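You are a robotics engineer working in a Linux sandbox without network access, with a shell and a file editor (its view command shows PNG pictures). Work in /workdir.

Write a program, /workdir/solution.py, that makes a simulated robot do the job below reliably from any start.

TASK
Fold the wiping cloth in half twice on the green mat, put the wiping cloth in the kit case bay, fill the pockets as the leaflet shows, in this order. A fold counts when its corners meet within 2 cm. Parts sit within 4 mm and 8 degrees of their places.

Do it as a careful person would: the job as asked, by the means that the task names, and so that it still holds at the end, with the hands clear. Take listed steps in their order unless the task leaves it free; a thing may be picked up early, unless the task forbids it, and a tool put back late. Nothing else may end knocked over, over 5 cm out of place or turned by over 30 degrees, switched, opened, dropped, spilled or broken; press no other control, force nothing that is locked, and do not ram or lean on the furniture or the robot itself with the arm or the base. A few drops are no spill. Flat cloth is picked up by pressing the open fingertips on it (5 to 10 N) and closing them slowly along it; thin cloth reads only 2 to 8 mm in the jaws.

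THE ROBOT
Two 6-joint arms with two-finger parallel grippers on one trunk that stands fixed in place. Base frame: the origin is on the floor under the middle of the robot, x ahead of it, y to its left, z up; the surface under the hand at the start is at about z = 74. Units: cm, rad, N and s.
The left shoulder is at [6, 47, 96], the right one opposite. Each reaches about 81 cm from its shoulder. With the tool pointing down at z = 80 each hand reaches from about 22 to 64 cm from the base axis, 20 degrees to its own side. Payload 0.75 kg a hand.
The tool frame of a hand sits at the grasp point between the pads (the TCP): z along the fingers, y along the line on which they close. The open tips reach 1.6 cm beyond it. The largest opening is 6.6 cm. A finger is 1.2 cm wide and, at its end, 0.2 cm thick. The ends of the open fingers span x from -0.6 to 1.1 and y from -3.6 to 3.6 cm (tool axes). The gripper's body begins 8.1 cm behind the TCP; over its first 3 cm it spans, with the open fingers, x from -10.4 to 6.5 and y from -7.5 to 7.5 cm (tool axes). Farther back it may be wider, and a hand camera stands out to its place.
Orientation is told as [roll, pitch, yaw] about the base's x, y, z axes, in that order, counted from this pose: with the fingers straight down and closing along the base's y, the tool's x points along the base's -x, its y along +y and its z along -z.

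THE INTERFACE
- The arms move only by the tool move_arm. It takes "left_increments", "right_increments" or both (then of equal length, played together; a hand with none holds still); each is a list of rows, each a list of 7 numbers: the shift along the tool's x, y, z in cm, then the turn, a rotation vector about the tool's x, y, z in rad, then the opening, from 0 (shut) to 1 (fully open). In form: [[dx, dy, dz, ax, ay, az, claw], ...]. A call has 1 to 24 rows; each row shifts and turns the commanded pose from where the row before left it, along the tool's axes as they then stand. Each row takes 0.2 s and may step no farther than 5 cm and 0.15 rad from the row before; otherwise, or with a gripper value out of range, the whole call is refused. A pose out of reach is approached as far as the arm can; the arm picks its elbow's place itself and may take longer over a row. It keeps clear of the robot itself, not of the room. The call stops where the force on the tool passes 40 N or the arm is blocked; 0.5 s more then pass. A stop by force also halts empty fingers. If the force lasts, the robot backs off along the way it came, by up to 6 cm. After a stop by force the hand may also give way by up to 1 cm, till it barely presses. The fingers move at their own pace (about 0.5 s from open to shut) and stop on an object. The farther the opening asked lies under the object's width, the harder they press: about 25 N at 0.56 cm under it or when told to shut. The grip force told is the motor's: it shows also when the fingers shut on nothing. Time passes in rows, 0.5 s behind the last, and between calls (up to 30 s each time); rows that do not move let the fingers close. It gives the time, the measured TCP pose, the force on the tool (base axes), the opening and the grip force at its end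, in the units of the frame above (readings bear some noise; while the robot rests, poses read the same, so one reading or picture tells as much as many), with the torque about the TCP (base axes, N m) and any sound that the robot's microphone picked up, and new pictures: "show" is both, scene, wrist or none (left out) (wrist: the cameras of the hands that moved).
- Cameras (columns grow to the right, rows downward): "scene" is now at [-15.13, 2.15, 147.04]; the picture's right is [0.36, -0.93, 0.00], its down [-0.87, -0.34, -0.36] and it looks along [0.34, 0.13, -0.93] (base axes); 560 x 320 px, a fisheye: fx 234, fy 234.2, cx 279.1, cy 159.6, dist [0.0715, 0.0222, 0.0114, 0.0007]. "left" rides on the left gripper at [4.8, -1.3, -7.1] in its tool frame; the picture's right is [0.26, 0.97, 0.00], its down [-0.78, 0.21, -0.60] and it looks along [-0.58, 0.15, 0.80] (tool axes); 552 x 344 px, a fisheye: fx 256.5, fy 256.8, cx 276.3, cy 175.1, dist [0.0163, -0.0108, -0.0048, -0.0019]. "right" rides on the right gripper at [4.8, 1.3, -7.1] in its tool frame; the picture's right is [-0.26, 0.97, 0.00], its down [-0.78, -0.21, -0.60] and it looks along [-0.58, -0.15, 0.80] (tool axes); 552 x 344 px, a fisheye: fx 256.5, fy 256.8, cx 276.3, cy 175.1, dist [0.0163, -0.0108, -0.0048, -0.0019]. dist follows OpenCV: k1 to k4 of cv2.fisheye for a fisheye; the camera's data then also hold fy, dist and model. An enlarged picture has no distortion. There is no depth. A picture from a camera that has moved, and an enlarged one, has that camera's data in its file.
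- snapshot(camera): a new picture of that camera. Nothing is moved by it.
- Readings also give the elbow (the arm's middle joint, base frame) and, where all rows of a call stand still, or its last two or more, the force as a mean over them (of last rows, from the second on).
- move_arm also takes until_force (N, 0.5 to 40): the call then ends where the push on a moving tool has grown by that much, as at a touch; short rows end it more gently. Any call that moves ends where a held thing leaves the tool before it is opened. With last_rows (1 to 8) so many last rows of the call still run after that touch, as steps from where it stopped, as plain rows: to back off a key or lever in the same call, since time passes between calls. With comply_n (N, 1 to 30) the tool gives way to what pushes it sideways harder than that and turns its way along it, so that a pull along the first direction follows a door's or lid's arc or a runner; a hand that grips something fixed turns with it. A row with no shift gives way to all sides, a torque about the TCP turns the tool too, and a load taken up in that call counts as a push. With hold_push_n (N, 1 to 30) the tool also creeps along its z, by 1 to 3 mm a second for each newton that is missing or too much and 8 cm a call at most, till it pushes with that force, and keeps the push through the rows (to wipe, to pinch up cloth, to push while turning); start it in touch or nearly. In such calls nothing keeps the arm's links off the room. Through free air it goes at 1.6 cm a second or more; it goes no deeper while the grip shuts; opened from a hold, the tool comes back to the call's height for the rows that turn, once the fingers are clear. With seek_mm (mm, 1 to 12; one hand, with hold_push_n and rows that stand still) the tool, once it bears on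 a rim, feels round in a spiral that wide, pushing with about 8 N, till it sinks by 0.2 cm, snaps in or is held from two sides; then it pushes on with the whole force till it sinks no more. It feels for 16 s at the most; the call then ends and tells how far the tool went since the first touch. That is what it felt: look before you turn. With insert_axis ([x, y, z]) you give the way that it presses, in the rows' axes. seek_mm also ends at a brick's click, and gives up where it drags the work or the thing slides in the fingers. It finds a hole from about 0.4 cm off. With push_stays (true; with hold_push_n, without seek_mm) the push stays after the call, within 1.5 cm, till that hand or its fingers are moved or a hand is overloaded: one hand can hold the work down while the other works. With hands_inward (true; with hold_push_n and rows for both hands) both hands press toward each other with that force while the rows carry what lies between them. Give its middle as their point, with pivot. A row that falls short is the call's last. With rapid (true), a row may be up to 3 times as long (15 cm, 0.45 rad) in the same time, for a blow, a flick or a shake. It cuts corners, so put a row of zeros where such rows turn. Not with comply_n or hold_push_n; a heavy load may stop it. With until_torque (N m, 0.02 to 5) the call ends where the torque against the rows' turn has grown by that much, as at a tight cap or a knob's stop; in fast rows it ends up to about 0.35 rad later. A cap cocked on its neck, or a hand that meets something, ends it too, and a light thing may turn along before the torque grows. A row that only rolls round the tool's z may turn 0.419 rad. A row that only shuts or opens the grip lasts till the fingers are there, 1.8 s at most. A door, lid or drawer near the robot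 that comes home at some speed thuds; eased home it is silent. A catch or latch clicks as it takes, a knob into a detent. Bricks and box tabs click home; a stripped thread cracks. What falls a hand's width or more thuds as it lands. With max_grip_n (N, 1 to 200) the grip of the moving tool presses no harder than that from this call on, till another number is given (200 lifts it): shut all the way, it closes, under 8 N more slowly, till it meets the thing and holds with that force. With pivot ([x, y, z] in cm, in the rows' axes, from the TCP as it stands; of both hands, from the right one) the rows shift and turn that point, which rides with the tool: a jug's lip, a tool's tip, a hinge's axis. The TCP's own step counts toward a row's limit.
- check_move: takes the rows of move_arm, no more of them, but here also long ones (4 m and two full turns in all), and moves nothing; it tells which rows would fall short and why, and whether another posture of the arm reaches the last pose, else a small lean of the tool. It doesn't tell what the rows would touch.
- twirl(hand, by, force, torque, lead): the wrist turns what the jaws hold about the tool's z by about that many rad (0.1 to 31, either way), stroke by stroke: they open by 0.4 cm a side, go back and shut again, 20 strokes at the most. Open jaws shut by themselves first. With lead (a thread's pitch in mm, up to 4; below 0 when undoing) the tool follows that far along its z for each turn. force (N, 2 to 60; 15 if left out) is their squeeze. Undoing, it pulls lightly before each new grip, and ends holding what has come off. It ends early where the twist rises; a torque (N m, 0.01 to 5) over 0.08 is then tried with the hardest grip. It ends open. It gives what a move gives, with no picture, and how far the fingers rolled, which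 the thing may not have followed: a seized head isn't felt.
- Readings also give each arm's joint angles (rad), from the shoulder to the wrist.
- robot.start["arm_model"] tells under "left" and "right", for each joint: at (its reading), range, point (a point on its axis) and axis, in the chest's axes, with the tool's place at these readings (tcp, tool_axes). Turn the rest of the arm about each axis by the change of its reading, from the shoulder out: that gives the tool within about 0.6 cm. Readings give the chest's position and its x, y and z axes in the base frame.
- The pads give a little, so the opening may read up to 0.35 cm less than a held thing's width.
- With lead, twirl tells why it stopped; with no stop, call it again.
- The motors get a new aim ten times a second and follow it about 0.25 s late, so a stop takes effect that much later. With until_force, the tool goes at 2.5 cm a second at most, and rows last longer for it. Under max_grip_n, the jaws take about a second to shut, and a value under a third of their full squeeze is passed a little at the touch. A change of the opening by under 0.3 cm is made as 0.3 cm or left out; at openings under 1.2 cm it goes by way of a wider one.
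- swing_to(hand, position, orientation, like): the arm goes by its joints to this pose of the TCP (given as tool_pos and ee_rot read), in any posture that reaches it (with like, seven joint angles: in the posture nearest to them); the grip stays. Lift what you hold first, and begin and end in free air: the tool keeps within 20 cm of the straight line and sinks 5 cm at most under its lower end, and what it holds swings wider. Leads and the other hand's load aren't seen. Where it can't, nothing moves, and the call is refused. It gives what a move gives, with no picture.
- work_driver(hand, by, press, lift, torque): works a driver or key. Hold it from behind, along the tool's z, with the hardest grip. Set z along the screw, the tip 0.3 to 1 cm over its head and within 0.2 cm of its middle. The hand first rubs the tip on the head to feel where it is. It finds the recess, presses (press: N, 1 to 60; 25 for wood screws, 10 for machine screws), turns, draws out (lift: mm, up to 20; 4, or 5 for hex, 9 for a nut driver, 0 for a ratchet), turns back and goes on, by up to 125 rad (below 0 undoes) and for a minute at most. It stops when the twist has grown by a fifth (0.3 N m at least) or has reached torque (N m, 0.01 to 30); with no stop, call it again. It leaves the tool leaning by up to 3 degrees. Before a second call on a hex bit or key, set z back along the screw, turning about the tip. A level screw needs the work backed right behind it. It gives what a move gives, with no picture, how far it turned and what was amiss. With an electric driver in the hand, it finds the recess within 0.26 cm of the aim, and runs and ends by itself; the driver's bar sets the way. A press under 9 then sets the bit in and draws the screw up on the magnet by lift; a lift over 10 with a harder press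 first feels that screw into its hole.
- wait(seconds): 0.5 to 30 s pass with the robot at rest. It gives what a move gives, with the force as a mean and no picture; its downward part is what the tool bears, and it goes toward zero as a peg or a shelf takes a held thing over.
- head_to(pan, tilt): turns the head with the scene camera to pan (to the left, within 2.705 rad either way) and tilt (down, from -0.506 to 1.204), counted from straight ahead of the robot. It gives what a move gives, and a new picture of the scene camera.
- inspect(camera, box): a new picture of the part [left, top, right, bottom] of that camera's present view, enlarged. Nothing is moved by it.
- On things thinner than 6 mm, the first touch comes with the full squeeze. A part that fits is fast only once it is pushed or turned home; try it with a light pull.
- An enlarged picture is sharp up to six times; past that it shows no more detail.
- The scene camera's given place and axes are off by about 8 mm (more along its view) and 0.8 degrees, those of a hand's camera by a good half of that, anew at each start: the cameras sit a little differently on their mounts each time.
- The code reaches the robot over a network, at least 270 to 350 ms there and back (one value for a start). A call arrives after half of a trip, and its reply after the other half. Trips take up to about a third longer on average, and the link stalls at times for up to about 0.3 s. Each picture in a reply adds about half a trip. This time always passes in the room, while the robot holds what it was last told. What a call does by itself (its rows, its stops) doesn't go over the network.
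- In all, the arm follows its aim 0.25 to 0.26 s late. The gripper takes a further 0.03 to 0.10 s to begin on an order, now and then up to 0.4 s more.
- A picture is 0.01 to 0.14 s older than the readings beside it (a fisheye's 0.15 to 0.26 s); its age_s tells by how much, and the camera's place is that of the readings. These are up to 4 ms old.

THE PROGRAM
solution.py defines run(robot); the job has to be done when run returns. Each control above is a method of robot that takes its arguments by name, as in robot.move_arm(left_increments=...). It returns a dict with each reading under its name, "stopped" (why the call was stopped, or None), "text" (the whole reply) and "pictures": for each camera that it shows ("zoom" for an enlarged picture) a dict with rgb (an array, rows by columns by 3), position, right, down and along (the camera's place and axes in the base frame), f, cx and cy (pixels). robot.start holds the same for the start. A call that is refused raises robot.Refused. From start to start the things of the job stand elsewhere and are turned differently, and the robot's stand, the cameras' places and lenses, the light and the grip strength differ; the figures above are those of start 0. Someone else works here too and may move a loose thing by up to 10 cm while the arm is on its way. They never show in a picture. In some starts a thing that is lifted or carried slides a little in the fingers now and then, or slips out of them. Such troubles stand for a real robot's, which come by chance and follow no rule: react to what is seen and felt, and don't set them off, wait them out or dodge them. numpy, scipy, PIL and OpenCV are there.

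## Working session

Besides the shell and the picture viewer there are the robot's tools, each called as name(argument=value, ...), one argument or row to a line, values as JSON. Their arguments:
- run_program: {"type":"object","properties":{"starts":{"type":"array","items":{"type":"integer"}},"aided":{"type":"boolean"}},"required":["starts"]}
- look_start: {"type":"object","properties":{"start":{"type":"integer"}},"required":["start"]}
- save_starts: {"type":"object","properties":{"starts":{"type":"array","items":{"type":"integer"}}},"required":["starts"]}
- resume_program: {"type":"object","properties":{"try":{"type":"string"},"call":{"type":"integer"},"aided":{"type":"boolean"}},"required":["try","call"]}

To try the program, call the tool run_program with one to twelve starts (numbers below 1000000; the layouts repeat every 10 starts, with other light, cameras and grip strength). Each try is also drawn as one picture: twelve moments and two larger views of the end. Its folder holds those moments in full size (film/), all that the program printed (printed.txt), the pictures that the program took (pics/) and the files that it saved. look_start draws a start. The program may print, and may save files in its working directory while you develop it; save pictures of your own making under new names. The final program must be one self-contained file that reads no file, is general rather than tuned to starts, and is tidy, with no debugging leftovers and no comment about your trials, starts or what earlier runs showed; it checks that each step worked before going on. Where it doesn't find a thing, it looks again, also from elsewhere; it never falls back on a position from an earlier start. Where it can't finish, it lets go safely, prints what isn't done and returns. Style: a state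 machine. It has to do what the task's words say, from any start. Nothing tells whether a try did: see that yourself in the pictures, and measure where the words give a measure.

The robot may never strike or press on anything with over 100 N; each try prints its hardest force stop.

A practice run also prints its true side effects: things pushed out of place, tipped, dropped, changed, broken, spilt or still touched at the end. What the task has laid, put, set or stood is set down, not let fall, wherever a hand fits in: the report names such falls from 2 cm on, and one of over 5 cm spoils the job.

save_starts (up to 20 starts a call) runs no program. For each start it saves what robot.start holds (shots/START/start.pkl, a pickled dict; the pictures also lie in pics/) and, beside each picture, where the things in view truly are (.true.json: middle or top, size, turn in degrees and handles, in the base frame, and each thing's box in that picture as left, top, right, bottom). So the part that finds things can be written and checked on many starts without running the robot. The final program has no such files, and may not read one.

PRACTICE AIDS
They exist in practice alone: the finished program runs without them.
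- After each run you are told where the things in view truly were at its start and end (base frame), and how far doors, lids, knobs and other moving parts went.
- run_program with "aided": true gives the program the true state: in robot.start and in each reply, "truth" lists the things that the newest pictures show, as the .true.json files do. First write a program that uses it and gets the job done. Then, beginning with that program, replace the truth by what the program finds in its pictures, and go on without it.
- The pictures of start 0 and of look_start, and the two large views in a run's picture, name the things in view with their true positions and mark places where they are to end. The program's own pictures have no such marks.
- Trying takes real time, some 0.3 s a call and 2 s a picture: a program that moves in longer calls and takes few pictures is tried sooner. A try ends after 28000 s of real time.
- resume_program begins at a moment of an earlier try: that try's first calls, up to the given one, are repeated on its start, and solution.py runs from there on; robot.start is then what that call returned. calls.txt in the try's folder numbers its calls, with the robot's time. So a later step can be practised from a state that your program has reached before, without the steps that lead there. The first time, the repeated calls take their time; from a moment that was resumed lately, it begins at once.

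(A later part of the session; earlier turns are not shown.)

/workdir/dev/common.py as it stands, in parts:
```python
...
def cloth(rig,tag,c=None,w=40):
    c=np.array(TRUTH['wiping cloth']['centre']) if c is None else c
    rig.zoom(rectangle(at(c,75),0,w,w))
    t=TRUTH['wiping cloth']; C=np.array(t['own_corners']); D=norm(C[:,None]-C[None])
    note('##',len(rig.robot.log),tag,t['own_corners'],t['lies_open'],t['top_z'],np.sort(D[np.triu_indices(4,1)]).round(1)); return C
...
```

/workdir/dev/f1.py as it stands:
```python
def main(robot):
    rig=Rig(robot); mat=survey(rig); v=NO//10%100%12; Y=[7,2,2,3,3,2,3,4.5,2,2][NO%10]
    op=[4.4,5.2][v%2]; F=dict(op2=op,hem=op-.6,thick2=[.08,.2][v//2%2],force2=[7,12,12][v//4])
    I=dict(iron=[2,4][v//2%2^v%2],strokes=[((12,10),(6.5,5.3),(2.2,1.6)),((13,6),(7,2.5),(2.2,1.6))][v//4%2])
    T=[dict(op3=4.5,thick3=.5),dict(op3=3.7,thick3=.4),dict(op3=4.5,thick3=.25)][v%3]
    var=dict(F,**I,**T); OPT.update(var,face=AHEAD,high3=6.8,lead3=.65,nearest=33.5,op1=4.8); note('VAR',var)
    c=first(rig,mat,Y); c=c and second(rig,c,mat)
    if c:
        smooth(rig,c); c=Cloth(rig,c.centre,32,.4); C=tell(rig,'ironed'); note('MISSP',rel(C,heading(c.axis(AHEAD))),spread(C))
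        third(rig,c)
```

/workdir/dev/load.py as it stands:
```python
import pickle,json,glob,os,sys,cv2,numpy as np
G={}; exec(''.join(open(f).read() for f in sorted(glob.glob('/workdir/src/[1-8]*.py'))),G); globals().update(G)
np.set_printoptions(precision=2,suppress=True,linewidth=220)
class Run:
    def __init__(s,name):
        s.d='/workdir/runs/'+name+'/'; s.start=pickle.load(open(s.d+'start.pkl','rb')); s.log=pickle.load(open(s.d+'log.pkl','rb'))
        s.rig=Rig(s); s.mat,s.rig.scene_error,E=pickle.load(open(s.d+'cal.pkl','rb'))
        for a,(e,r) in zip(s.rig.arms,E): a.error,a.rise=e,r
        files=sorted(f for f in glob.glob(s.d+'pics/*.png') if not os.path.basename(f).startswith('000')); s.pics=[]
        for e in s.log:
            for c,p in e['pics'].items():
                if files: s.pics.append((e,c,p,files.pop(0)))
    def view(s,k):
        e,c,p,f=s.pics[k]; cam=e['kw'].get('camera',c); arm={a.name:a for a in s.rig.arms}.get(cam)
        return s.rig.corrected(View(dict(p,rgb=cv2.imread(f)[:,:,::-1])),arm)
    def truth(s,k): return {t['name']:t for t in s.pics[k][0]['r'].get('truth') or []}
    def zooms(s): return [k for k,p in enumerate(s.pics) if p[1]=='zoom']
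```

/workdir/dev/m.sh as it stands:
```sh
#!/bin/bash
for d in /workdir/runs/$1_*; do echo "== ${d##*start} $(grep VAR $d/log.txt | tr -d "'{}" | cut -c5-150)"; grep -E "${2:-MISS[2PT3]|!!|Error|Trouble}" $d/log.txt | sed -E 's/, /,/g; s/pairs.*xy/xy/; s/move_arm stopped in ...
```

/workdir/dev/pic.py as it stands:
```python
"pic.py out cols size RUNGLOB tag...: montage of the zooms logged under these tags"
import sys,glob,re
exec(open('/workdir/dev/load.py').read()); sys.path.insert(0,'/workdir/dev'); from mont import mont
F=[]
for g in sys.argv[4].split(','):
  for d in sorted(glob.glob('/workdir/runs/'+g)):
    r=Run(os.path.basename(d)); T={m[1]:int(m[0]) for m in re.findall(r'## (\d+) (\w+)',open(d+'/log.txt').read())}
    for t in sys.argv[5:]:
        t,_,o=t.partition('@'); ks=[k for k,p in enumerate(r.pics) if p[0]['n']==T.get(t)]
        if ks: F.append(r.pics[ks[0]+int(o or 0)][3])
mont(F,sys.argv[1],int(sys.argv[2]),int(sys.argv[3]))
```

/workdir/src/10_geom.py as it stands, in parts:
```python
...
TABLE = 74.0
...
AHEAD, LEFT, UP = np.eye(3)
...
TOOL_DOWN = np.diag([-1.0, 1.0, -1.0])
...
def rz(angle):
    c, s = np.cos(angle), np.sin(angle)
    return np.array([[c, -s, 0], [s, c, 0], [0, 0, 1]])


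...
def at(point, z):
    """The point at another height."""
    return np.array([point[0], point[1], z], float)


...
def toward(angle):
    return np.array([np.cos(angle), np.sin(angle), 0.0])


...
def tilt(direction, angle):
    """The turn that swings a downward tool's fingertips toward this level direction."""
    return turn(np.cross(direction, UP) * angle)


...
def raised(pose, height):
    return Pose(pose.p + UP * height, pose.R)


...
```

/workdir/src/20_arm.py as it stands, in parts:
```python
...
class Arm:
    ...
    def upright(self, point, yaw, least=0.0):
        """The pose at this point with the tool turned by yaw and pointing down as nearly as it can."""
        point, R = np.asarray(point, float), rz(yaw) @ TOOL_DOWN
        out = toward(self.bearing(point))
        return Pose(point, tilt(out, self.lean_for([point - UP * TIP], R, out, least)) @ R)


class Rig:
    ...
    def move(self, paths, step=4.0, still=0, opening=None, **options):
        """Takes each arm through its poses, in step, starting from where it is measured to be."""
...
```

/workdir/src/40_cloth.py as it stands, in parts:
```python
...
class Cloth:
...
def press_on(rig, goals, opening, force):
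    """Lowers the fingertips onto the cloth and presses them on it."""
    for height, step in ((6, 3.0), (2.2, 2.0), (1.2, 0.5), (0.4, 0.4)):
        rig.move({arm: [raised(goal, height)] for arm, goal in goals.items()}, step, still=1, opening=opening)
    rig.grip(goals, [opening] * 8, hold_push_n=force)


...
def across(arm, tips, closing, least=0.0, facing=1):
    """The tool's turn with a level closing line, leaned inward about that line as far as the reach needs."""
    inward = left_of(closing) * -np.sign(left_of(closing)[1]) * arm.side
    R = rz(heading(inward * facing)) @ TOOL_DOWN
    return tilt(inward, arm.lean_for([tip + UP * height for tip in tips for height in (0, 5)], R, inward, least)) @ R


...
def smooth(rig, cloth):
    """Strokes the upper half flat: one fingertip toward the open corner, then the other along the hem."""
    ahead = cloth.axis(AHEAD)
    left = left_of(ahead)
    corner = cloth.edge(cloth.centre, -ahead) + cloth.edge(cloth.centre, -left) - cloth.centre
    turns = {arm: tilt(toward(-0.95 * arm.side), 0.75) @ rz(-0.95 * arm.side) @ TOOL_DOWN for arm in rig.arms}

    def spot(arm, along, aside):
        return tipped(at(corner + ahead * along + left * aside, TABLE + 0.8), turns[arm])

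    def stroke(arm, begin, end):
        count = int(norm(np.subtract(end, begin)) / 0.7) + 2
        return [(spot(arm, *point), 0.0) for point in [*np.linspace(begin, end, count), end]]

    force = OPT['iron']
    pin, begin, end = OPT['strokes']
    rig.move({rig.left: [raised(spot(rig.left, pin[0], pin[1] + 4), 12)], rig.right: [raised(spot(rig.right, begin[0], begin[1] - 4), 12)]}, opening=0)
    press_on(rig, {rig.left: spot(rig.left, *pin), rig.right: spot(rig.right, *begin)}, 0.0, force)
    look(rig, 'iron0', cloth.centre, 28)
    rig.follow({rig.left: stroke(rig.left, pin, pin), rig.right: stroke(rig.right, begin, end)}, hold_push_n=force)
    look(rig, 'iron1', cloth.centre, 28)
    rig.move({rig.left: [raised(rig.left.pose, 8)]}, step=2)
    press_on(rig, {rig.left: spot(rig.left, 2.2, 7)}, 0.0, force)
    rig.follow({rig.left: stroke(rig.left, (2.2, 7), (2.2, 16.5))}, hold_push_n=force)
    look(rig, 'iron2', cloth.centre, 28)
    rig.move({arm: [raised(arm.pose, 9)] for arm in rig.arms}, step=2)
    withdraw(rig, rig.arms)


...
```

```bash
cd /workdir && python3 - <<'E'
s=open('src/40_cloth.py').read()
s=s.replace("""    turns = {arm: tilt(toward(-0.95 * arm.side), 0.75) @ rz(-0.95 * arm.side) @ TOOL_DOWN for arm in rig.arms}
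""","""    turns = {arm: across(arm, [at(cloth.centre, TABLE)], AHEAD, 0.76) for arm in rig.arms}
""")
s=s.replace("""    rig.move({rig.left: [raised(spot(rig.left, pin[0], pin[1] + 4), 12)]""","""    rig.move({arm: [arm.upright([36, 30 * arm.side, 98], -0.3 * arm.side)] for arm in rig.arms})
    rig.move({rig.left: [raised(spot(rig.left, pin[0], pin[1] + 4), 12)]""")
s=s.replace("""    rig.move({rig.left: [raised(rig.left.pose, 8)]}, step=2)
    press_on(rig, {rig.left: spot(rig.left, 2.2, 7)}, 0.0, force)""","""    rig.move({rig.left: [raised(rig.left.pose, 8)]}, step=2)
    press_on(rig, {rig.left: spot(rig.left, 2.2, 7)}, 0.0, force)""")
open('src/40_cloth.py','w').write(s)
E
cat dev/dry.py; dev/build.sh dev/base.py dev/f1.py && python3 /tmp/k.py 0 4 2>&1 | head -40
```

```text
"kinematic dry run of solution.py with a fake robot and a fake cloth"
import pickle,sys,os,numpy as np
os.makedirs('/tmp/dry',exist_ok=True); os.chdir('/tmp/dry')
G={}; exec(open('/workdir/solution.py').read(),G); globals().update(G)
LIM=np.array([[-3.05,3.05],[-1.8,1.22],[.04,3.1],[-3.05,3.05],[-1.83,2.19],[-3.05,3.05]])
def margin(a,g):
    q=a.inverse(g); return min((q-LIM[:,0]).min(),(LIM[:,1]-q).min(),(q[4]-.2),(60.3-norm(g.p-g.R[:,2]*a.HAND-a.shoulder))/10)
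def dry(no,hook):
    st=pickle.load(open('/workdir/shots/%d/start.pkl'%(no%10),'rb'))
    class F: start=st; log=[]
    rig=Rig(F()); bad=[]
    def play(rows,**o):
        for a,rs in rows.items():
            p,R=a.read
            for s,w,g in rs:
                p,R=p+s,turn(w)@R; m=margin(a,Pose(p,R))
                if m<.02: bad.append((a.name,len(F.log),p.round(0).tolist(),a.inverse(Pose(p,R)).round(1).tolist()))
            a.read=Pose(p,R); a.aim=R; a.opening=g; a.gap=max(g,.2)
        F.log.append(1); return True
    rig.play=play; return rig,bad
built
```

run_program(
  starts=[600,611,622,633,645,656,667,678,689,690,701,713],
  aided=true,
)

```text
start 600: the program ran to its end; ended at 253 s after 123 calls; force stops 0; side effects: none; picture: runs/031_start600/film.png
truly, at the start (base frame, cm): wiping cloth middle [48.6, 9.9, 74.1], its own corners [[30.6, 25.3, 74.1], [33.3, -6.9, 74.1], [65.5, -4.9, 74.1], [62.9, 27.3, 74.1]], 100% lying open; green mat top [48.5, 10.0, 74.0], turned -90.0 degrees; kit case bay top [52.5, -25.8, 74.4], turned 86.0 degrees; kit case middle [46.6, -25.3, 76.0], turned 86.0 degrees; air duster can middle [72.6, 31.2, 78.8], turned -16.0 degrees; swab tube middle [32.3, 37.9, 78.2], turned -21.0 degrees; solvent bottle middle [58.7, 54.7, 78.2], turned -72.0 degrees; grease stick middle [49.1, 57.6, 77.7], turned 135.0 degrees; wipes box middle [37.7, 56.0, 76.9], turned -66.0 degrees; ferrule cleaner middle [59.5, 42.1, 78.0], turned 2.0 degrees; eye loupe middle [31.7, 58.3, 76.5], turned 137.0 degrees; dust cap pot middle [51.2, 33.6, 76.5], turned 147.0 degrees; leaflet middle [77.6, -9.1, 87.3], turned -85.0 degrees
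truly, at the end (base frame, cm): wiping cloth middle [49.8, -28.1, 75.0], its own corners [[42.9, -22.3, 75.6], [42.5, -20.0, 74.5], [42.2, -20.0, 74.7], [43.6, -21.1, 76.5]], 27% lying open; green mat top [48.5, 10.0, 74.0], turned -90.0 degrees; kit case bay top [50.2, -28.6, 74.4], turned 91.0 degrees; kit case middle [44.3, -28.7, 76.0], turned 91.0 degrees; air duster can middle [72.6, 31.2, 78.8], turned -16.0 degrees; swab tube middle [32.3, 37.9, 78.2], turned -21.0 degrees; grease stick middle [49.1, 57.6, 77.7], turned 135.0 degrees; wipes box middle [37.7, 56.0, 76.9], turned -66.0 degrees; ferrule cleaner middle [59.5, 42.1, 78.0], turned 2.0 degrees; eye loupe middle [31.7, 58.3, 76.5], turned 137.0 degrees; dust cap pot middle [51.2, 33.6, 76.5], turned 147.0 degrees; black coax jumper middle [34.1, -49.0, 74.3]; black coax plug middle [42.7, -51.4, 74.7], turned 85.0 degrees; black coax plug middle [42.7, -46.6, 74.7], turned 86.0 degrees; aerial board middle [40.0, -75.0, 76.1], turned -90.0 degrees; yellow coax plug middle [50.3, -51.4, 74.7], turned -91.0 degrees

start 611: the program ran to its end; ended at 238 s after 123 calls; force stops 0; side effects: none; picture: runs/031_start611/film.png
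truly, at the start (base frame, cm): wiping cloth middle [48.6, -0.1, 74.1], its own corners [[30.6, 15.3, 74.1], [33.2, -16.9, 74.1], [65.5, -14.9, 74.1], [62.9, 17.3, 74.1]], 100% lying open; green mat top [48.5, 0.0, 74.0], turned -90.0 degrees; kit case bay top [41.4, -34.6, 74.4], turned -110.0 degrees; kit case middle [46.9, -36.6, 76.0], turned -110.0 degrees; air duster can middle [58.2, 45.7, 78.8], turned 67.0 degrees; swab tube middle [27.6, 26.1, 78.2], turned 11.0 degrees; solvent bottle middle [38.5, 38.1, 78.2], turned -166.0 degrees; grease stick middle [49.1, 36.4, 77.7], turned -159.0 degrees; wipes box middle [48.0, 29.0, 76.9], turned 17.0 degrees; ferrule cleaner middle [68.4, 27.1, 78.0], turned -70.0 degrees; eye loupe middle [55.3, 38.1, 76.5], turned -148.0 degrees; dust cap pot middle [63.0, 27.1, 76.5], turned -57.0 degrees
truly, at the end (base frame, cm): wiping cloth middle [40.3, -34.0, 75.1], its own corners [[33.4, -27.9, 76.5], [35.3, -25.0, 74.5], [35.5, -24.7, 74.6], [34.9, -24.3, 74.8]], 27% lying open; green mat top [48.5, 0.0, 74.0], turned -90.0 degrees; kit case bay top [41.4, -34.6, 74.4], turned -110.0 degrees; kit case middle [46.9, -36.6, 76.0], turned -110.0 degrees; air duster can middle [58.2, 45.7, 78.8], turned 67.0 degrees; swab tube middle [27.6, 26.1, 78.2], turned 11.0 degrees; solvent bottle middle [38.5, 38.1, 78.2], turned -166.0 degrees; grease stick middle [49.1, 36.4, 77.7], turned -159.0 degrees; wipes box middle [48.0, 29.0, 76.9], turned 17.0 degrees; ferrule cleaner middle [68.4, 27.1, 78.0], turned -70.0 degrees; eye loupe middle [55.3, 38.1, 76.5], turned -148.0 degrees; dust cap pot middle [63.0, 27.1, 76.5], turned -57.0 degrees; black coax jumper middle [34.1, -59.0, 74.3]; black coax plug middle [42.7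, -56.6, 74.7], turned 86.0 degrees; black coax plug middle [42.7, -61.4, 74.7], turned 85.0 degrees; yellow coax plug middle [50.3, -56.6, 74.7], turned -93.0 degrees

start 622: the program ran to its end; ended at 238 s after 123 calls; force stops 0; side effects: none; picture: runs/031_start622/film.png
truly, at the start (base frame, cm): wiping cloth middle [46.5, 2.5, 74.1], its own corners [[28.0, 17.2, 74.1], [31.8, -14.9, 74.1], [63.9, -11.7, 74.1], [60.1, 20.4, 74.1]], 100% lying open; green mat top [48.5, 0.0, 74.0], turned -90.0 degrees; kit case bay top [45.9, -32.8, 74.4], turned -87.0 degrees; kit case middle [51.8, -32.4, 76.0], turned -87.0 degrees; air duster can middle [33.8, 42.9, 78.8], turned 108.0 degrees; swab tube middle [44.9, 26.8, 78.2], turned 20.0 degrees; solvent bottle middle [50.8, 31.5, 78.2], turned 27.0 degrees; grease stick middle [67.7, 42.3, 77.7], turned 81.0 degrees; wipes box middle [47.7, 41.3, 76.9], turned -134.0 degrees; ferrule cleaner middle [68.7, 27.5, 78.0], turned 110.0 degrees; eye loupe middle [54.2, 44.1, 76.5], turned -32.0 degrees; dust cap pot middle [31.2, 31.9, 76.5], turned -146.0 degrees
truly, at the end (base frame, cm): wiping cloth middle [46.0, -32.2, 74.9], its own corners [[36.9, -29.5, 74.6], [38.8, -24.3, 74.5], [39.1, -22.8, 74.6], [39.0, -24.2, 74.9]], 31% lying open; green mat top [48.5, 0.0, 74.0], turned -90.0 degrees; kit case bay top [45.9, -32.8, 74.4], turned -87.0 degrees; kit case middle [51.8, -32.4, 76.0], turned -87.0 degrees; air duster can middle [33.8, 42.9, 78.8], turned 108.0 degrees; swab tube middle [44.9, 26.8, 78.2], turned 20.0 degrees; solvent bottle middle [50.8, 31.5, 78.2], turned 27.0 degrees; grease stick middle [67.7, 42.3, 77.7], turned 81.0 degrees; wipes box middle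 [47.7, 41.3, 76.9], turned -134.0 degrees; ferrule cleaner middle [68.7, 27.5, 78.0], turned 110.0 degrees; eye loupe middle [54.2, 44.1, 76.5], turned -32.0 degrees; dust cap pot middle [31.2, 31.9, 76.5], turned -146.0 degrees; black coax jumper middle [34.1, -59.0, 74.3]; black coax plug middle [42.7, -56.6, 74.7], turned 86.0 degrees; black coax plug middle [42.7, -61.4, 74.7], turned 85.0 degrees; yellow coax plug middle [50.3, -56.6, 74.7], turned -93.0 degrees

start 633: the program ran to its end; ended at 232 s after 123 calls; force stops 0; side effects: none; picture: runs/031_start633/film.png
truly, at the start (base frame, cm): wiping cloth middle [39.8, 6.1, 74.1], its own corners [[24.3, 23.9, 74.1], [22.4, -8.4, 74.1], [54.5, -10.9, 74.1], [56.5, 21.3, 74.1]], 100% lying open; green mat top [43.5, 5.0, 74.0], turned -90.0 degrees; kit case bay top [40.2, -36.2, 74.4], turned -89.0 degrees; kit case middle [46.1, -36.2, 76.0], turned -89.0 degrees; air duster can middle [51.9, 37.9, 78.8], turned -20.0 degrees; swab tube middle [30.0, 34.2, 78.2], turned 108.0 degrees; solvent bottle middle [65.4, 30.3, 78.2], turned 106.0 degrees; grease stick middle [59.5, 32.1, 77.7], turned -95.0 degrees; wipes box middle [35.9, 50.6, 76.9], turned -119.0 degrees; ferrule cleaner middle [23.8, 36.1, 78.0], turned 35.0 degrees; eye loupe middle [42.4, 40.3, 76.5], turned 45.0 degrees; dust cap pot middle [68.0, 43.3, 76.5], turned 7.0 degrees
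truly, at the end (base frame, cm): wiping cloth middle [41.4, -35.2, 75.0], its own corners [[34.2, -29.5, 76.2], [33.1, -29.2, 74.5], [33.2, -28.0, 74.5], [34.4, -26.9, 75.0]], 26% lying open; green mat top [43.5, 5.0, 74.0], turned -90.0 degrees; kit case bay top [40.2, -36.2, 74.4], turned -89.0 degrees; kit case middle [46.1, -36.2, 76.0], turned -89.0 degrees; air duster can middle [51.9, 37.9, 78.8], turned -20.0 degrees; swab tube middle [30.0, 34.2, 78.2], turned 108.0 degrees; solvent bottle middle [65.4, 30.3, 78.2], turned 106.0 degrees; grease stick middle [59.5, 32.1, 77.7], turned -95.0 degrees; wipes box middle [35.9, 50.6, 76.9], turned -119.0 degrees; ferrule cleaner middle [23.8, 36.1, 78.0], turned 35.0 degrees; eye loupe middle [42.4, 40.3, 76.5], turned 45.0 degrees; dust cap pot middle [68.0, 43.3, 76.5], turned 7.0 degrees; black coax jumper middle [29.1, -54.0, 74.3]; black coax plug middle [37.7, -56.4, 74.7], turned 85.0 degrees; black coax plug middle [37.7, -51.6, 74.7], turned 86.0 degrees; yellow coax plug middle [45.3, -56.4, 74.7], turned -91.0 degrees

start 645: the program ran to its end; ended at 239 s after 123 calls; force stops 0; side effects: none; picture: runs/031_start645/film.png
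truly, at the start (base frame, cm): wiping cloth middle [51.0, 3.8, 74.1], its own corners [[34.1, 20.3, 74.1], [34.7, -12.0, 74.1], [67.0, -12.1, 74.1], [66.5, 20.2, 74.1]], 100% lying open; green mat top [48.5, 0.0, 74.0], turned -90.0 degrees; kit case bay top [45.5, -30.7, 74.4], turned -175.0 degrees; kit case middle [46.0, -36.6, 76.0], turned -175.0 degrees; air duster can middle [63.5, 35.5, 78.8], turned 47.0 degrees; swab tube middle [46.2, 27.2, 78.2], turned -122.0 degrees; solvent bottle middle [68.9, 28.1, 78.2], turned 156.0 degrees; grease stick middle [70.5, 36.6, 77.7], turned -84.0 degrees; wipes box middle [50.7, 36.4, 76.9], turned 174.0 degrees; ferrule cleaner middle [32.8, 40.3, 78.0], turned -67.0 degrees; eye loupe middle [73.7, 21.3, 76.5], turned -116.0 degrees; dust cap pot middle [35.2, 29.7, 76.5], turned 148.0 degrees
truly, at the end (base frame, cm): wiping cloth middle [45.2, -31.8, 74.9], its own corners [[37.9, -26.3, 76.6], [37.7, -24.0, 74.5], [37.6, -24.0, 74.7], [38.5, -25.4, 76.6]], 27% lying open; green mat top [48.5, 0.0, 74.0], turned -90.0 degrees; kit case bay top [45.2, -32.0, 74.4], turned -175.0 degrees; kit case middle [45.7, -37.9, 76.0], turned -175.0 degrees; air duster can middle [63.5, 35.5, 78.8], turned 47.0 degrees; swab tube middle [46.2, 27.2, 78.2], turned -122.0 degrees; solvent bottle middle [68.9, 28.1, 78.2], turned 156.0 degrees; grease stick middle [70.5, 36.6, 77.7], turned -84.0 degrees; wipes box middle [50.7, 36.4, 76.9], turned 174.0 degrees; ferrule cleaner middle [32.8, 40.3, 78.0], turned -67.0 degrees; eye loupe middle [73.7, 21.3, 76.5], turned -116.0 degrees; dust cap pot middle [35.2, 29.7, 76.5], turned 148.0 degrees; black coax jumper middle [34.1, -59.0, 74.3]; black coax plug middle [42.7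, -56.6, 74.7], turned 86.0 degrees; black coax plug middle [42.7, -61.4, 74.7], turned 85.0 degrees; yellow coax plug middle [50.3, -56.6, 74.7], turned -93.0 degrees

start 656: the program ran to its end; ended at 236 s after 123 calls; force stops 0; side effects: none; picture: runs/031_start656/film.png
truly, at the start (base frame, cm): wiping cloth middle [43.2, 8.7, 74.1], its own corners [[24.7, 23.4, 74.1], [28.5, -8.7, 74.1], [60.6, -5.5, 74.1], [56.8, 26.6, 74.1]], 100% lying open; green mat top [43.5, 5.0, 74.0], turned -90.0 degrees; kit case bay top [38.0, -32.7, 74.4], turned -91.0 degrees; kit case middle [43.9, -32.9, 76.0], turned -91.0 degrees; air duster can middle [29.5, 54.3, 78.8], turned -9.0 degrees; swab tube middle [46.2, 38.1, 78.2], turned -157.0 degrees; solvent bottle middle [63.3, 42.7, 78.2], turned -18.0 degrees; grease stick middle [50.5, 29.3, 77.7], turned -138.0 degrees; wipes box middle [54.2, 36.0, 76.9], turned -44.0 degrees; ferrule cleaner middle [27.6, 42.9, 78.0], turned -79.0 degrees; eye loupe middle [36.3, 33.0, 76.5], turned 168.0 degrees; dust cap pot middle [27.9, 32.9, 76.5], turned 120.0 degrees; leaflet middle [72.6, -17.7, 87.3], turned -90.0 degrees
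truly, at the end (base frame, cm): wiping cloth middle [38.6, -32.7, 75.0], its own corners [[30.0, -27.9, 76.4], [31.1, -25.4, 74.5], [31.0, -25.3, 74.7], [31.5, -24.8, 74.9]], 26% lying open; green mat top [43.5, 5.0, 74.0], turned -90.0 degrees; kit case bay top [38.0, -32.7, 74.4], turned -91.0 degrees; kit case middle [43.9, -32.9, 76.0], turned -91.0 degrees; air duster can middle [29.5, 54.3, 78.8], turned -9.0 degrees; swab tube middle [46.2, 38.1, 78.2], turned -157.0 degrees; solvent bottle middle [63.3, 42.7, 78.2], turned -18.0 degrees; grease stick middle [50.5, 29.3, 77.7], turned -138.0 degrees; wipes box middle [54.2, 36.0, 76.9], turned -44.0 degrees; ferrule cleaner middle [27.6, 42.9, 78.0], turned -79.0 degrees; eye loupe middle [36.3, 33.0, 76.5], turned 168.0 degrees; dust cap pot middle [27.9, 32.9, 76.5], turned 120.0 degrees; black coax jumper middle [29.1, -54.0, 74.3]; black coax plug middle [37.7, -56.4, 74.7], turned 85.0 degrees; black coax plug middle [37.7, -51.6, 74.7], turned 86.0 degrees; yellow coax plug middle [45.3, -56.4, 74.7], turned -91.0 degrees

start 667: the program ran to its end; ended at 241 s after 123 calls; force stops 0; side effects: none; picture: runs/031_start667/film.png
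truly, at the start (base frame, cm): wiping cloth middle [43.6, 4.9, 74.1], its own corners [[25.6, 20.3, 74.1], [28.3, -11.9, 74.1], [60.5, -9.9, 74.1], [57.9, 22.3, 74.1]], 100% lying open; green mat top [43.5, 5.0, 74.0], turned -90.0 degrees; kit case bay top [32.6, -28.9, 74.4], turned -83.0 degrees; kit case middle [38.4, -28.1, 76.0], turned -83.0 degrees; air duster can middle [67.7, 31.7, 78.8], turned 178.0 degrees; swab tube middle [55.0, 39.2, 78.2], turned 94.0 degrees; solvent bottle middle [62.0, 41.6, 78.2], turned -97.0 degrees; grease stick middle [45.6, 43.5, 77.7], turned -135.0 degrees; wipes box middle [23.9, 32.2, 76.9], turned 119.0 degrees; ferrule cleaner middle [22.7, 38.9, 78.0], turned 66.0 degrees; eye loupe middle [36.2, 40.8, 76.5], turned 111.0 degrees; dust cap pot middle [40.4, 29.4, 76.5], turned 153.0 degrees; leaflet middle [71.1, -24.4, 87.3], turned -90.0 degrees
truly, at the end (base frame, cm): wiping cloth middle [28.7, -29.8, 74.9], its own corners [[19.4, -23.8, 74.9], [21.1, -22.6, 74.5], [21.1, -22.2, 74.7], [21.3, -22.9, 76.1]], 28% lying open; green mat top [43.5, 5.0, 74.0], turned -90.0 degrees; kit case bay top [29.6, -29.7, 74.4], turned -81.0 degrees; kit case middle [35.4, -28.8, 76.0], turned -81.0 degrees; air duster can middle [67.7, 31.7, 78.8], turned 178.0 degrees; swab tube middle [55.0, 39.2, 78.2], turned 94.0 degrees; solvent bottle middle [62.0, 41.6, 78.2], turned -97.0 degrees; grease stick middle [45.6, 43.5, 77.7], turned -135.0 degrees; wipes box middle [23.9, 32.2, 76.9], turned 119.0 degrees; ferrule cleaner middle [22.7, 38.9, 78.0], turned 66.0 degrees; eye loupe middle [36.2, 40.8, 76.5], turned 111.0 degrees; dust cap pot middle [40.4, 29.4, 76.5], turned 153.0 degrees; black coax jumper middle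 [29.1, -54.0, 74.3]; black coax plug middle [37.7, -56.4, 74.7], turned 85.0 degrees; black coax plug middle [37.7, -51.6, 74.7], turned 86.0 degrees; yellow coax plug middle [45.3, -56.4, 74.7], turned -91.0 degrees

start 678: the program ran to its end; ended at 236 s after 123 calls; force stops 0; side effects: none; picture: runs/031_start678/film.png
truly, at the start (base frame, cm): wiping cloth middle [48.6, -0.1, 74.1], its own corners [[30.6, 15.3, 74.1], [33.2, -16.9, 74.1], [65.5, -14.9, 74.1], [62.9, 17.3, 74.1]], 100% lying open; green mat top [48.5, 0.0, 74.0], turned -90.0 degrees; kit case bay top [41.8, -32.9, 74.4], turned -96.0 degrees; kit case middle [47.6, -33.5, 76.0], turned -96.0 degrees; air duster can middle [44.8, 29.6, 78.8], turned 157.0 degrees; swab tube middle [57.2, 37.9, 78.2], turned 38.0 degrees; solvent bottle middle [71.9, 23.8, 78.2], turned -29.0 degrees; grease stick middle [65.0, 27.0, 77.7], turned -102.0 degrees; wipes box middle [45.1, 46.9, 76.9], turned 16.0 degrees; ferrule cleaner middle [29.2, 33.0, 78.0], turned -178.0 degrees; eye loupe middle [36.5, 38.9, 76.5], turned -155.0 degrees; dust cap pot middle [30.0, 27.2, 76.5], turned 41.0 degrees
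truly, at the end (base frame, cm): wiping cloth middle [40.2, -33.7, 74.9], its own corners [[32.9, -27.3, 76.5], [33.3, -26.4, 74.5], [33.2, -26.1, 74.7], [32.6, -25.7, 74.8]], 26% lying open; green mat top [48.5, 0.0, 74.0], turned -90.0 degrees; kit case bay top [41.7, -33.0, 74.4], turned -96.0 degrees; kit case middle [47.6, -33.6, 76.0], turned -96.0 degrees; air duster can middle [44.8, 29.6, 78.8], turned 157.0 degrees; swab tube middle [57.2, 37.9, 78.2], turned 38.0 degrees; solvent bottle middle [71.9, 23.8, 78.2], turned -29.0 degrees; grease stick middle [65.0, 27.0, 77.7], turned -102.0 degrees; wipes box middle [45.1, 46.9, 76.9], turned 16.0 degrees; ferrule cleaner middle [29.2, 33.0, 78.0], turned -178.0 degrees; eye loupe middle [36.5, 38.9, 76.5], turned -155.0 degrees; dust cap pot middle [30.0, 27.2, 76.5], turned 41.0 degrees; black coax jumper middle [34.1, -59.0, 74.3]; black coax plug middle [42.7, -56.6, 74.7], turned 86.0 degrees; black coax plug middle [42.7, -61.4, 74.7], turned 85.0 degrees; yellow coax plug middle [50.3, -56.6, 74.7], turned -93.0 degrees

start 689: the program ran to its end; ended at 237 s after 123 calls; force stops 0; side effects: none; picture: runs/031_start689/film.png
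truly, at the start (base frame, cm): wiping cloth middle [44.6, -0.9, 74.1], its own corners [[30.2, 17.8, 74.1], [26.3, -14.3, 74.1], [58.3, -18.8, 74.1], [62.2, 13.3, 74.1]], 100% lying open; green mat top [48.5, 0.0, 74.0], turned -90.0 degrees; kit case bay top [42.7, -38.0, 74.4], turned -76.0 degrees; kit case middle [48.4, -36.5, 76.0], turned -76.0 degrees; air duster can middle [39.9, 27.9, 78.8], turned 179.0 degrees; swab tube middle [34.0, 39.7, 78.2], turned -139.0 degrees; solvent bottle middle [31.2, 33.3, 78.2], turned 16.0 degrees; grease stick middle [50.8, 37.9, 77.7], turned -91.0 degrees; wipes box middle [58.6, 46.1, 76.9], turned -178.0 degrees; ferrule cleaner middle [54.2, 30.2, 78.0], turned -49.0 degrees; eye loupe middle [75.4, 21.2, 76.5], turned -29.0 degrees; dust cap pot middle [40.5, 35.8, 76.5], turned -48.0 degrees
truly, at the end (base frame, cm): wiping cloth middle [41.8, -38.1, 74.9], its own corners [[32.3, -34.4, 76.0], [32.5, -32.7, 74.5], [32.5, -32.6, 74.6], [33.0, -33.5, 76.1]], 27% lying open; green mat top [48.5, 0.0, 74.0], turned -90.0 degrees; kit case bay top [42.7, -38.0, 74.4], turned -76.0 degrees; kit case middle [48.4, -36.5, 76.0], turned -76.0 degrees; air duster can middle [39.9, 27.9, 78.8], turned 179.0 degrees; swab tube middle [34.0, 39.7, 78.2], turned -139.0 degrees; solvent bottle middle [31.2, 33.3, 78.2], turned 16.0 degrees; grease stick middle [50.8, 37.9, 77.7], turned -91.0 degrees; wipes box middle [58.6, 46.1, 76.9], turned -178.0 degrees; ferrule cleaner middle [54.2, 30.2, 78.0], turned -49.0 degrees; eye loupe middle [75.4, 21.2, 76.5], turned -29.0 degrees; dust cap pot middle [40.5, 35.8, 76.5], turned -48.0 degrees; black coax jumper middle [34.1, -59.0, 74.3]; black coax plug middle [42.7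, -56.6, 74.7], turned 86.0 degrees; black coax plug middle [42.7, -61.4, 74.7], turned 85.0 degrees; yellow coax plug middle [50.3, -56.6, 74.7], turned -93.0 degrees

start 690: the program ran to its end; ended at 241 s after 123 calls; force stops 0; side effects: none; picture: runs/031_start690/film.png
truly, at the start (base frame, cm): wiping cloth middle [48.6, 9.9, 74.1], its own corners [[30.6, 25.4, 74.1], [33.3, -6.9, 74.1], [65.5, -4.9, 74.1], [62.9, 27.3, 74.1]], 100% lying open; green mat top [48.5, 10.0, 74.0], turned -90.0 degrees; kit case bay top [52.5, -25.7, 74.4], turned 86.0 degrees; kit case middle [46.6, -25.3, 76.0], turned 86.0 degrees; air duster can middle [72.6, 31.2, 78.8], turned -16.0 degrees; swab tube middle [32.3, 37.9, 78.2], turned -21.0 degrees; solvent bottle middle [58.7, 54.8, 78.2], turned -72.0 degrees; grease stick middle [49.1, 57.6, 77.7], turned 135.0 degrees; wipes box middle [37.7, 56.0, 76.9], turned -66.0 degrees; ferrule cleaner middle [59.5, 42.1, 78.0], turned 2.0 degrees; eye loupe middle [31.7, 58.3, 76.5], turned 137.0 degrees; dust cap pot middle [51.2, 33.6, 76.5], turned 147.0 degrees
truly, at the end (base frame, cm): wiping cloth middle [50.2, -27.6, 74.9], its own corners [[41.7, -23.2, 76.0], [42.6, -19.2, 74.5], [42.4, -19.1, 74.7], [41.8, -21.3, 75.0]], 30% lying open; green mat top [48.5, 10.0, 74.0], turned -90.0 degrees; kit case bay top [50.0, -27.4, 74.4], turned 92.0 degrees; kit case middle [44.1, -27.6, 76.0], turned 92.0 degrees; air duster can middle [72.6, 31.2, 78.8], turned -16.0 degrees; swab tube middle [32.3, 37.9, 78.2], turned -21.0 degrees; grease stick middle [49.1, 57.6, 77.7], turned 135.0 degrees; wipes box middle [37.7, 56.0, 76.9], turned -66.0 degrees; ferrule cleaner middle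 [59.5, 42.1, 78.0], turned 2.0 degrees; eye loupe middle [31.7, 58.3, 76.5], turned 137.0 degrees; dust cap pot middle [51.2, 33.6, 76.5], turned 147.0 degrees; black coax jumper middle [34.1, -49.0, 74.3]; black coax plug middle [42.7, -51.4, 74.7], turned 85.0 degrees; black coax plug middle [42.7, -46.6, 74.7], turned 86.0 degrees; aerial board middle [40.0, -75.0, 76.1], turned -90.0 degrees; yellow coax plug middle [50.3, -51.4, 74.7], turned -91.0 degrees

start 701: the program ran to its end; ended at 252 s after 123 calls; force stops 0; side effects: none; picture: runs/031_start701/film.png
truly, at the start (base frame, cm): wiping cloth middle [48.6, -0.1, 74.1], its own corners [[30.6, 15.3, 74.1], [33.2, -16.9, 74.1], [65.5, -14.9, 74.1], [62.9, 17.3, 74.1]], 100% lying open; green mat top [48.5, 0.0, 74.0], turned -90.0 degrees; kit case bay top [41.4, -34.6, 74.4], turned -110.0 degrees; kit case middle [46.9, -36.6, 76.0], turned -110.0 degrees; air duster can middle [58.2, 45.7, 78.8], turned 67.0 degrees; swab tube middle [27.6, 26.1, 78.2], turned 11.0 degrees; solvent bottle middle [38.5, 38.1, 78.2], turned -166.0 degrees; grease stick middle [49.1, 36.4, 77.7], turned -159.0 degrees; wipes box middle [48.0, 29.0, 76.9], turned 17.0 degrees; ferrule cleaner middle [68.4, 27.1, 78.0], turned -70.0 degrees; eye loupe middle [55.3, 38.1, 76.5], turned -148.0 degrees; dust cap pot middle [63.0, 27.1, 76.5], turned -57.0 degrees
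truly, at the end (base frame, cm): wiping cloth middle [41.0, -33.6, 75.1], its own corners [[36.2, -26.5, 77.5], [36.1, -25.5, 74.5], [36.3, -25.0, 74.6], [39.6, -24.5, 75.9]], 27% lying open; green mat top [48.5, 0.0, 74.0], turned -90.0 degrees; kit case bay top [41.4, -34.6, 74.4], turned -110.0 degrees; kit case middle [46.9, -36.6, 76.0], turned -110.0 degrees; air duster can middle [58.2, 45.7, 78.8], turned 67.0 degrees; swab tube middle [27.6, 26.1, 78.2], turned 11.0 degrees; solvent bottle middle [38.5, 38.1, 78.2], turned -166.0 degrees; grease stick middle [49.1, 36.4, 77.7], turned -159.0 degrees; wipes box middle [48.0, 29.0, 76.9], turned 17.0 degrees; ferrule cleaner middle [68.4, 27.1, 78.0], turned -70.0 degrees; eye loupe middle [55.3, 38.1, 76.5], turned -148.0 degrees; dust cap pot middle [63.0, 27.1, 76.5], turned -57.0 degrees; black coax jumper middle [34.1, -59.0, 74.3]; black coax plug middle [42.7, -56.6, 74.7], turned 86.0 degrees; black coax plug middle [42.7, -61.4, 74.7], turned 85.0 degrees; yellow coax plug middle [50.3, -56.6, 74.7], turned -93.0 degrees

start 713: the program ran to its end; ended at 235 s after 123 calls; force stops 0; side effects: none; picture: runs/031_start713/film.png
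truly, at the start (base frame, cm): wiping cloth middle [39.8, 6.1, 74.1], its own corners [[24.2, 23.9, 74.1], [22.4, -8.4, 74.1], [54.5, -10.9, 74.1], [56.5, 21.3, 74.1]], 100% lying open; green mat top [43.5, 5.0, 74.0], turned -90.0 degrees; kit case bay top [40.2, -36.2, 74.4], turned -89.0 degrees; kit case middle [46.1, -36.1, 76.0], turned -89.0 degrees; air duster can middle [51.9, 37.9, 78.8], turned -20.0 degrees; swab tube middle [30.0, 34.2, 78.2], turned 108.0 degrees; solvent bottle middle [65.4, 30.3, 78.2], turned 106.0 degrees; grease stick middle [59.5, 32.2, 77.7], turned -94.0 degrees; wipes box middle [35.8, 50.6, 76.9], turned -118.0 degrees; ferrule cleaner middle [23.8, 36.2, 78.0], turned 35.0 degrees; eye loupe middle [42.4, 40.3, 76.5], turned 45.0 degrees; dust cap pot middle [68.0, 43.4, 76.5], turned 7.0 degrees
truly, at the end (base frame, cm): wiping cloth middle [41.3, -34.8, 74.9], its own corners [[31.9, -31.1, 76.1], [33.5, -28.8, 74.5], [33.5, -27.7, 74.5], [33.1, -26.9, 74.6]], 29% lying open; green mat top [43.5, 5.0, 74.0], turned -90.0 degrees; kit case bay top [40.2, -36.2, 74.4], turned -89.0 degrees; kit case middle [46.1, -36.1, 76.0], turned -89.0 degrees; air duster can middle [51.9, 37.9, 78.8], turned -20.0 degrees; swab tube middle [30.0, 34.2, 78.2], turned 108.0 degrees; solvent bottle middle [65.4, 30.3, 78.2], turned 106.0 degrees; grease stick middle [59.5, 32.2, 77.7], turned -94.0 degrees; wipes box middle [35.8, 50.6, 76.9], turned -118.0 degrees; ferrule cleaner middle [23.8, 36.2, 78.0], turned 35.0 degrees; eye loupe middle [42.4, 40.3, 76.5], turned 45.0 degrees; dust cap pot middle [68.0, 43.4, 76.5], turned 7.0 degrees; black coax jumper middle [29.1, -54.0, 74.3]; black coax plug middle [37.7, -56.4, 74.7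], turned 85.0 degrees; black coax plug middle [37.7, -51.6, 74.7], turned 86.0 degrees; yellow coax plug middle [45.3, -56.4, 74.7], turned -91.0 degrees
```

```bash
cd /workdir && dev/m.sh 031 | cut -c1-260; python3 dev/pic.py view/a.png 6 300 '031_*' fold2 ironed bay
```

```text
== 600 op2: 4.4, hem: 3.8000000000000003, thick2: 0.08, force2: 7, iron: 2, strokes: ((12, 10), (6.5, 5.3), (2.2, 1.6)), op3: 4.5, thick3: 0.5
   MISS2 [[1.2,1.5,1.4],[0.7,0.1,0.1],[-0.7,-0.1,0.1],[0.4,1.8,2.8]] xy 2.5
   MISSP [[1.2,1.4,1.0],[0.7,-0.0,0.1],[-0.7,0.0,0.1],[0.1,1.4,1.8]] xy 2.3
   MISST [[-0.9,-1.4,1.1],[-0.6,0.0,0.1],[0.6,-0.0,0.1],[-0.1,-1.4,1.8]] xy 2.1 -0.1
   MISS3 [[-2.3,-0.5,1.6],[-0.0,-0.1,0.5],[0.0,0.1,0.7],[-1.1,-1.2,2.5]] xy 2.4 0.27 case [0. 0. 0.]
== 611 op2: 5.2, hem: 4.6000000000000005, thick2: 0.08, force2: 7, iron: 4, strokes: ((12, 10), (6.5, 5.3), (2.2, 1.6)), op3: 3.7, thick3: 0.4
   MISS2 [[2.8,0.3,1.9],[0.3,-0.1,0.1],[-0.4,0.2,0.1],[-0.6,-0.2,0.6]] xy 3.4
   MISSP [[-0.3,0.1,1.5],[0.3,-0.2,0.1],[-0.3,0.2,0.1],[-0.7,-0.5,0.4]] xy 1.1
   MISST [[0.3,0.0,1.4],[-0.3,0.1,0.1],[0.3,-0.1,0.1],[0.7,0.5,0.5]] xy 1.1 -0.04
   MISS3 [[-3.5,0.8,2.5],[-0.2,0.0,0.5],[0.2,-0.0,0.6],[0.3,0.7,0.8]] xy 3.9 0.27 case [0. 0. 0.]
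== 622 op2: 4.4, hem: 3.8000000000000003, thick2: 0.2, force2: 7, iron: 4, strokes: ((12, 10), (6.5, 5.3), (2.2, 1.6)), op3: 4.5, thick3: 0.25
   MISS2 [[1.2,-0.5,0.6],[0.5,0.0,0.1],[-0.6,0.0,0.1],[-0.5,-0.1,0.6]] xy 1.9
   MISSP [[1.0,-0.6,0.6],[0.6,0.0,0.1],[-0.6,-0.0,0.1],[-0.7,-0.2,0.5]] xy 1.8
   MISST [[-1.0,0.6,0.6],[-0.6,-0.0,0.1],[0.6,0.0,0.1],[0.7,0.2,0.5]] xy 1.7 -0.08
   MISS3 [[-5.8,2.4,0.6],[-0.7,0.2,0.5],[0.7,-0.2,0.6],[-0.7,-0.0,0.9]] xy 7.1 0.31 case [0. 0. 0.]
== 633 op2: 5.2, hem: 4.6000000000000005, thick2: 0.2, force2: 7, iron: 2, strokes: ((12, 10), (6.5, 5.3), (2.2, 1.6)), op3: 4.5, thick3: 0.5
   MISS2 [[-0.6,1.5,1.9],[0.5,0.1,0.1],[-0.5,-0.0,0.1],[-1.8,1.0,0.5]] xy 2.5
   MISSP [[-1.6,2.2,1.3],[0.5,0.0,0.1],[-0.5,-0.0,0.1],[-1.9,0.7,0.3]] xy 3.0
   MISST [[1.9,-2.2,1.3],[-0.5,-0.0,0.1],[0.5,0.0,0.1],[2.0,-0.6,0.3]] xy 3.3 0.0
   MISS3 [[-0.9,-1.0,2.2],[-0.6,0.1,0.5],[0.6,-0.0,0.5],[1.7,-1.2,1.0]] xy 2.6 0.26 case [0. 0. 0.]
== 645 op2: 4.4, hem: 3.8000000000000003, thick2: 0.08, force2: 12, iron: 2, strokes: ((13, 6), (7, 2.5), (2.2, 1.6)), op3: 3.7, thick3: 0.4
   MISS2 [[1.7,0.9,2.2],[0.5,0.1,0.1],[-0.4,-0.1,0.2],[0.8,1.0,2.2]] xy 2.3
   MISSP [[0.2,1.7,2.5],[0.3,0.0,0.1],[-0.3,-0.0,0.2],[-0.2,0.6,2.0]] xy 1.8
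   MISST [[-0.3,-1.5,2.4],[-0.3,-0.0,0.1],[0.3,0.0,0.2],[0.1,-0.7,2.1]] xy 1.6 -0.06
   MISS3 [[-2.3,-0.1,2.6],[-0.0,-0.0,0.5],[0.0,0.0,0.7],[-1.5,-0.7,2.6]] xy 2.3 0.27 case [-0.3 -1.3  0. ]
== 656 op2: 5.2, hem: 4.6000000000000005, thick2: 0.08, force2: 12, iron: 4, strokes: ((13, 6), (7, 2.5), (2.2, 1.6)), op3: 4.5, thick3: 0.25
   MISS2 [[0.6,1.2,2.0],[0.5,-0.0,0.1],[-0.4,0.0,0.3],[-1.1,1.0,0.5]] xy 1.9
   MISSP [[-0.3,1.1,2.0],[0.5,-0.1,0.1],[-0.5,0.1,0.3],[-1.3,0.8,0.5]] xy 2.0
   MISST [[0.2,-1.2,2.0],[-0.5,0.1,0.1],[0.5,-0.1,0.3],[1.2,-0.8,0.5]] xy 1.9 0.01
   MISS3 [[-2.6,1.0,2.4],[-0.0,-0.1,0.5],[0.0,0.1,0.7],[0.6,-0.4,0.9]] xy 3.4 0.26 case [0. 0. 0.]
== 667 op2: 4.4, hem: 3.8000000000000003, thick2: 0.2, force2: 12, iron: 4, strokes: ((13, 6), (7, 2.5), (2.2, 1.6)), op3: 4.5, thick3: 0.5
   MISS2 [[12.8,5.4,1.6],[0.5,0.0,0.1],[-0.5,-0.0,0.2],[0.0,0.2,1.9]] xy 14.4
   MISSP [[13.2,4.0,0.9],[0.5,0.0,0.1],[-0.5,-0.0,0.2],[0.0,-0.3,1.8]] xy 14.3
   MISST [[-13.1,-3.3,0.8],[-0.5,-0.0,0.0],[0.5,0.0,0.1],[-0.1,0.6,1.5]] xy 14.0 0.09
   MISS3 [[-1.1,1.9,0.9],[-0.2,0.0,0.5],[0.2,-0.0,0.7],[-0.5,-0.1,2.1]] xy 2.3 0.28 case [0. 0. 0.]
== 678 op2: 5.2, hem: 4.6000000000000005, thick2: 0.2, force2: 12, iron: 2, strokes: ((13, 6), (7, 2.5), (2.2, 1.6)), op3: 3.7, thick3: 0.4
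   MISS2 [[1.7,0.2,2.0],[0.6,-0.1,0.1],[-0.6,0.0,0.1],[-1.0,-0.3,0.4]] xy 2.7
   MISSP [[0.6,0.5,2.1],[0.6,-0.1,0.1],[-0.6,0.1,0.1],[-1.5,-0.3,0.4]] xy 2.2
   MISST [[-0.6,-0.5,2.1],[-0.6,0.0,0.1],[0.6,-0.0,0.1],[1.4,0.3,0.4]] xy 2.2 -0.01
   MISS3 [[-1.1,0.2,2.5],[-0.1,-0.1,0.5],[0.1,0.1,0.7],[0.5,0.7,0.8]] xy 1.6 0.26 case [-0.1 -0.1  0. ]
== 689 op2: 4.4, hem: 3.8000000000000003, thick2: 0.08, force2: 12, iron: 2, strokes: ((12, 10), (6.5, 5.3), (2.2, 1.6)), op3: 4.5, thick3: 0.25
   MISS2 [[2.0,-0.2,2.0],[0.3,0.1,0.1],[-0.3,-0.1,0.2],[0.6,0.2,1.9]] xy 2.3
   MISSP [[-0.1,-0.6,1.7],[0.3,-0.1,0.1],[-0.3,0.1,0.2],[-0.1,-0.2,1.6]] xy 0.7
   MISST [[0.0,0.7,1.7],[-0.3,0.1,0.1],[0.3,-0.1,0.2],[0.1,0.1,1.6]] xy 0.9 -0.05
   MISS3 [[-1.6,0.6,2.0],[-0.0,0.0,0.5],[0.0,-0.0,0.6],[-0.9,-0.3,2.1]] xy 1.8 0.27 case [0. 0. 0.]
== 690 op2: 5.2, hem: 4.6000000000000005, thick2: 0.08, force2: 12, iron: 4, strokes: ((12, 10), (6.5, 5.3), (2.2, 1.6)), op3: 4.5, thick3: 0.5
   MISS2 [[2.7,0.2,2.0],[0.4,0.0,0.1],[-0.4,-0.1,0.2],[-0.1,0.3,0.6]] xy 3.1
   MISSP [[1.2,-0.2,1.7],[0.4,0.0,0.1],[-0.4,-0.0,0.2],[0.3,-0.5,0.6]] xy 1.6
   MISST [[-1.0,0.1,1.7],[-0.5,-0.0,0.1],[0.5,0.0,0.2],[-0.2,0.4,0.6]] xy 1.5 -0.04
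   MISS3 [[-4.0,0.9,2.0],[-0.1,-0.1,0.5],[0.1,0.1,0.7],[-2.1,0.8,1.0]] xy 4.2 0.3 case [0. 0. 0.]
== 701 op2: 4.4, hem: 3.8000000000000003, thick2: 0.2, force2: 12, iron: 4, strokes: ((12, 10), (6.5, 5.3), (2.2, 1.6)), op3: 3.7, thick3: 0.4
   MISS2 [[5.0,0.0,2.0],[0.4,-0.1,0.1],[-0.4,0.1,0.2],[3.9,0.4,1.5]] xy 5.4
   MISSP [[-1.7,2.5,0.3],[0.3,-0.1,0.1],[-0.3,0.1,0.1],[-2.2,3.5,0.5]] xy 4.4
   MISST [[2.1,-1.8,1.1],[-0.4,0.1,0.1],[0.4,-0.1,0.3],[2.1,-3.4,0.7]] xy 4.3 -0.05
   MISS3 [[-1.2,-0.4,3.5],[-0.3,0.0,0.5],[0.3,-0.0,0.6],[1.9,-2.9,1.9]] xy 3.9 0.27 case [0. 0. 0.]
== 713 op2: 5.2, hem: 4.6000000000000005, thick2: 0.2, force2: 12, iron: 2, strokes: ((12, 10), (6.5, 5.3), (2.2, 1.6)), op3: 4.5, thick3: 0.25
   MISS2 [[1.8,0.9,2.0],[0.6,0.0,0.1],[-0.6,0.0,0.1],[-1.6,-0.1,0.4]] xy 3.5
   MISSP [[-0.1,1.1,2.0],[0.5,-0.0,0.1],[-0.5,0.0,0.1],[-1.9,-0.1,0.1]] xy 2.4
   MISST [[0.3,-1.0,2.0],[-0.6,-0.0,0.1],[0.6,0.0,0.1],[2.0,0.1,0.1]] xy 2.6 0.02
   MISS3 [[-2.8,1.6,2.1],[-0.5,0.0,0.5],[0.5,-0.0,0.5],[1.4,0.4,0.6]] xy 4.4 0.29 case [0. 0. 0.]
```

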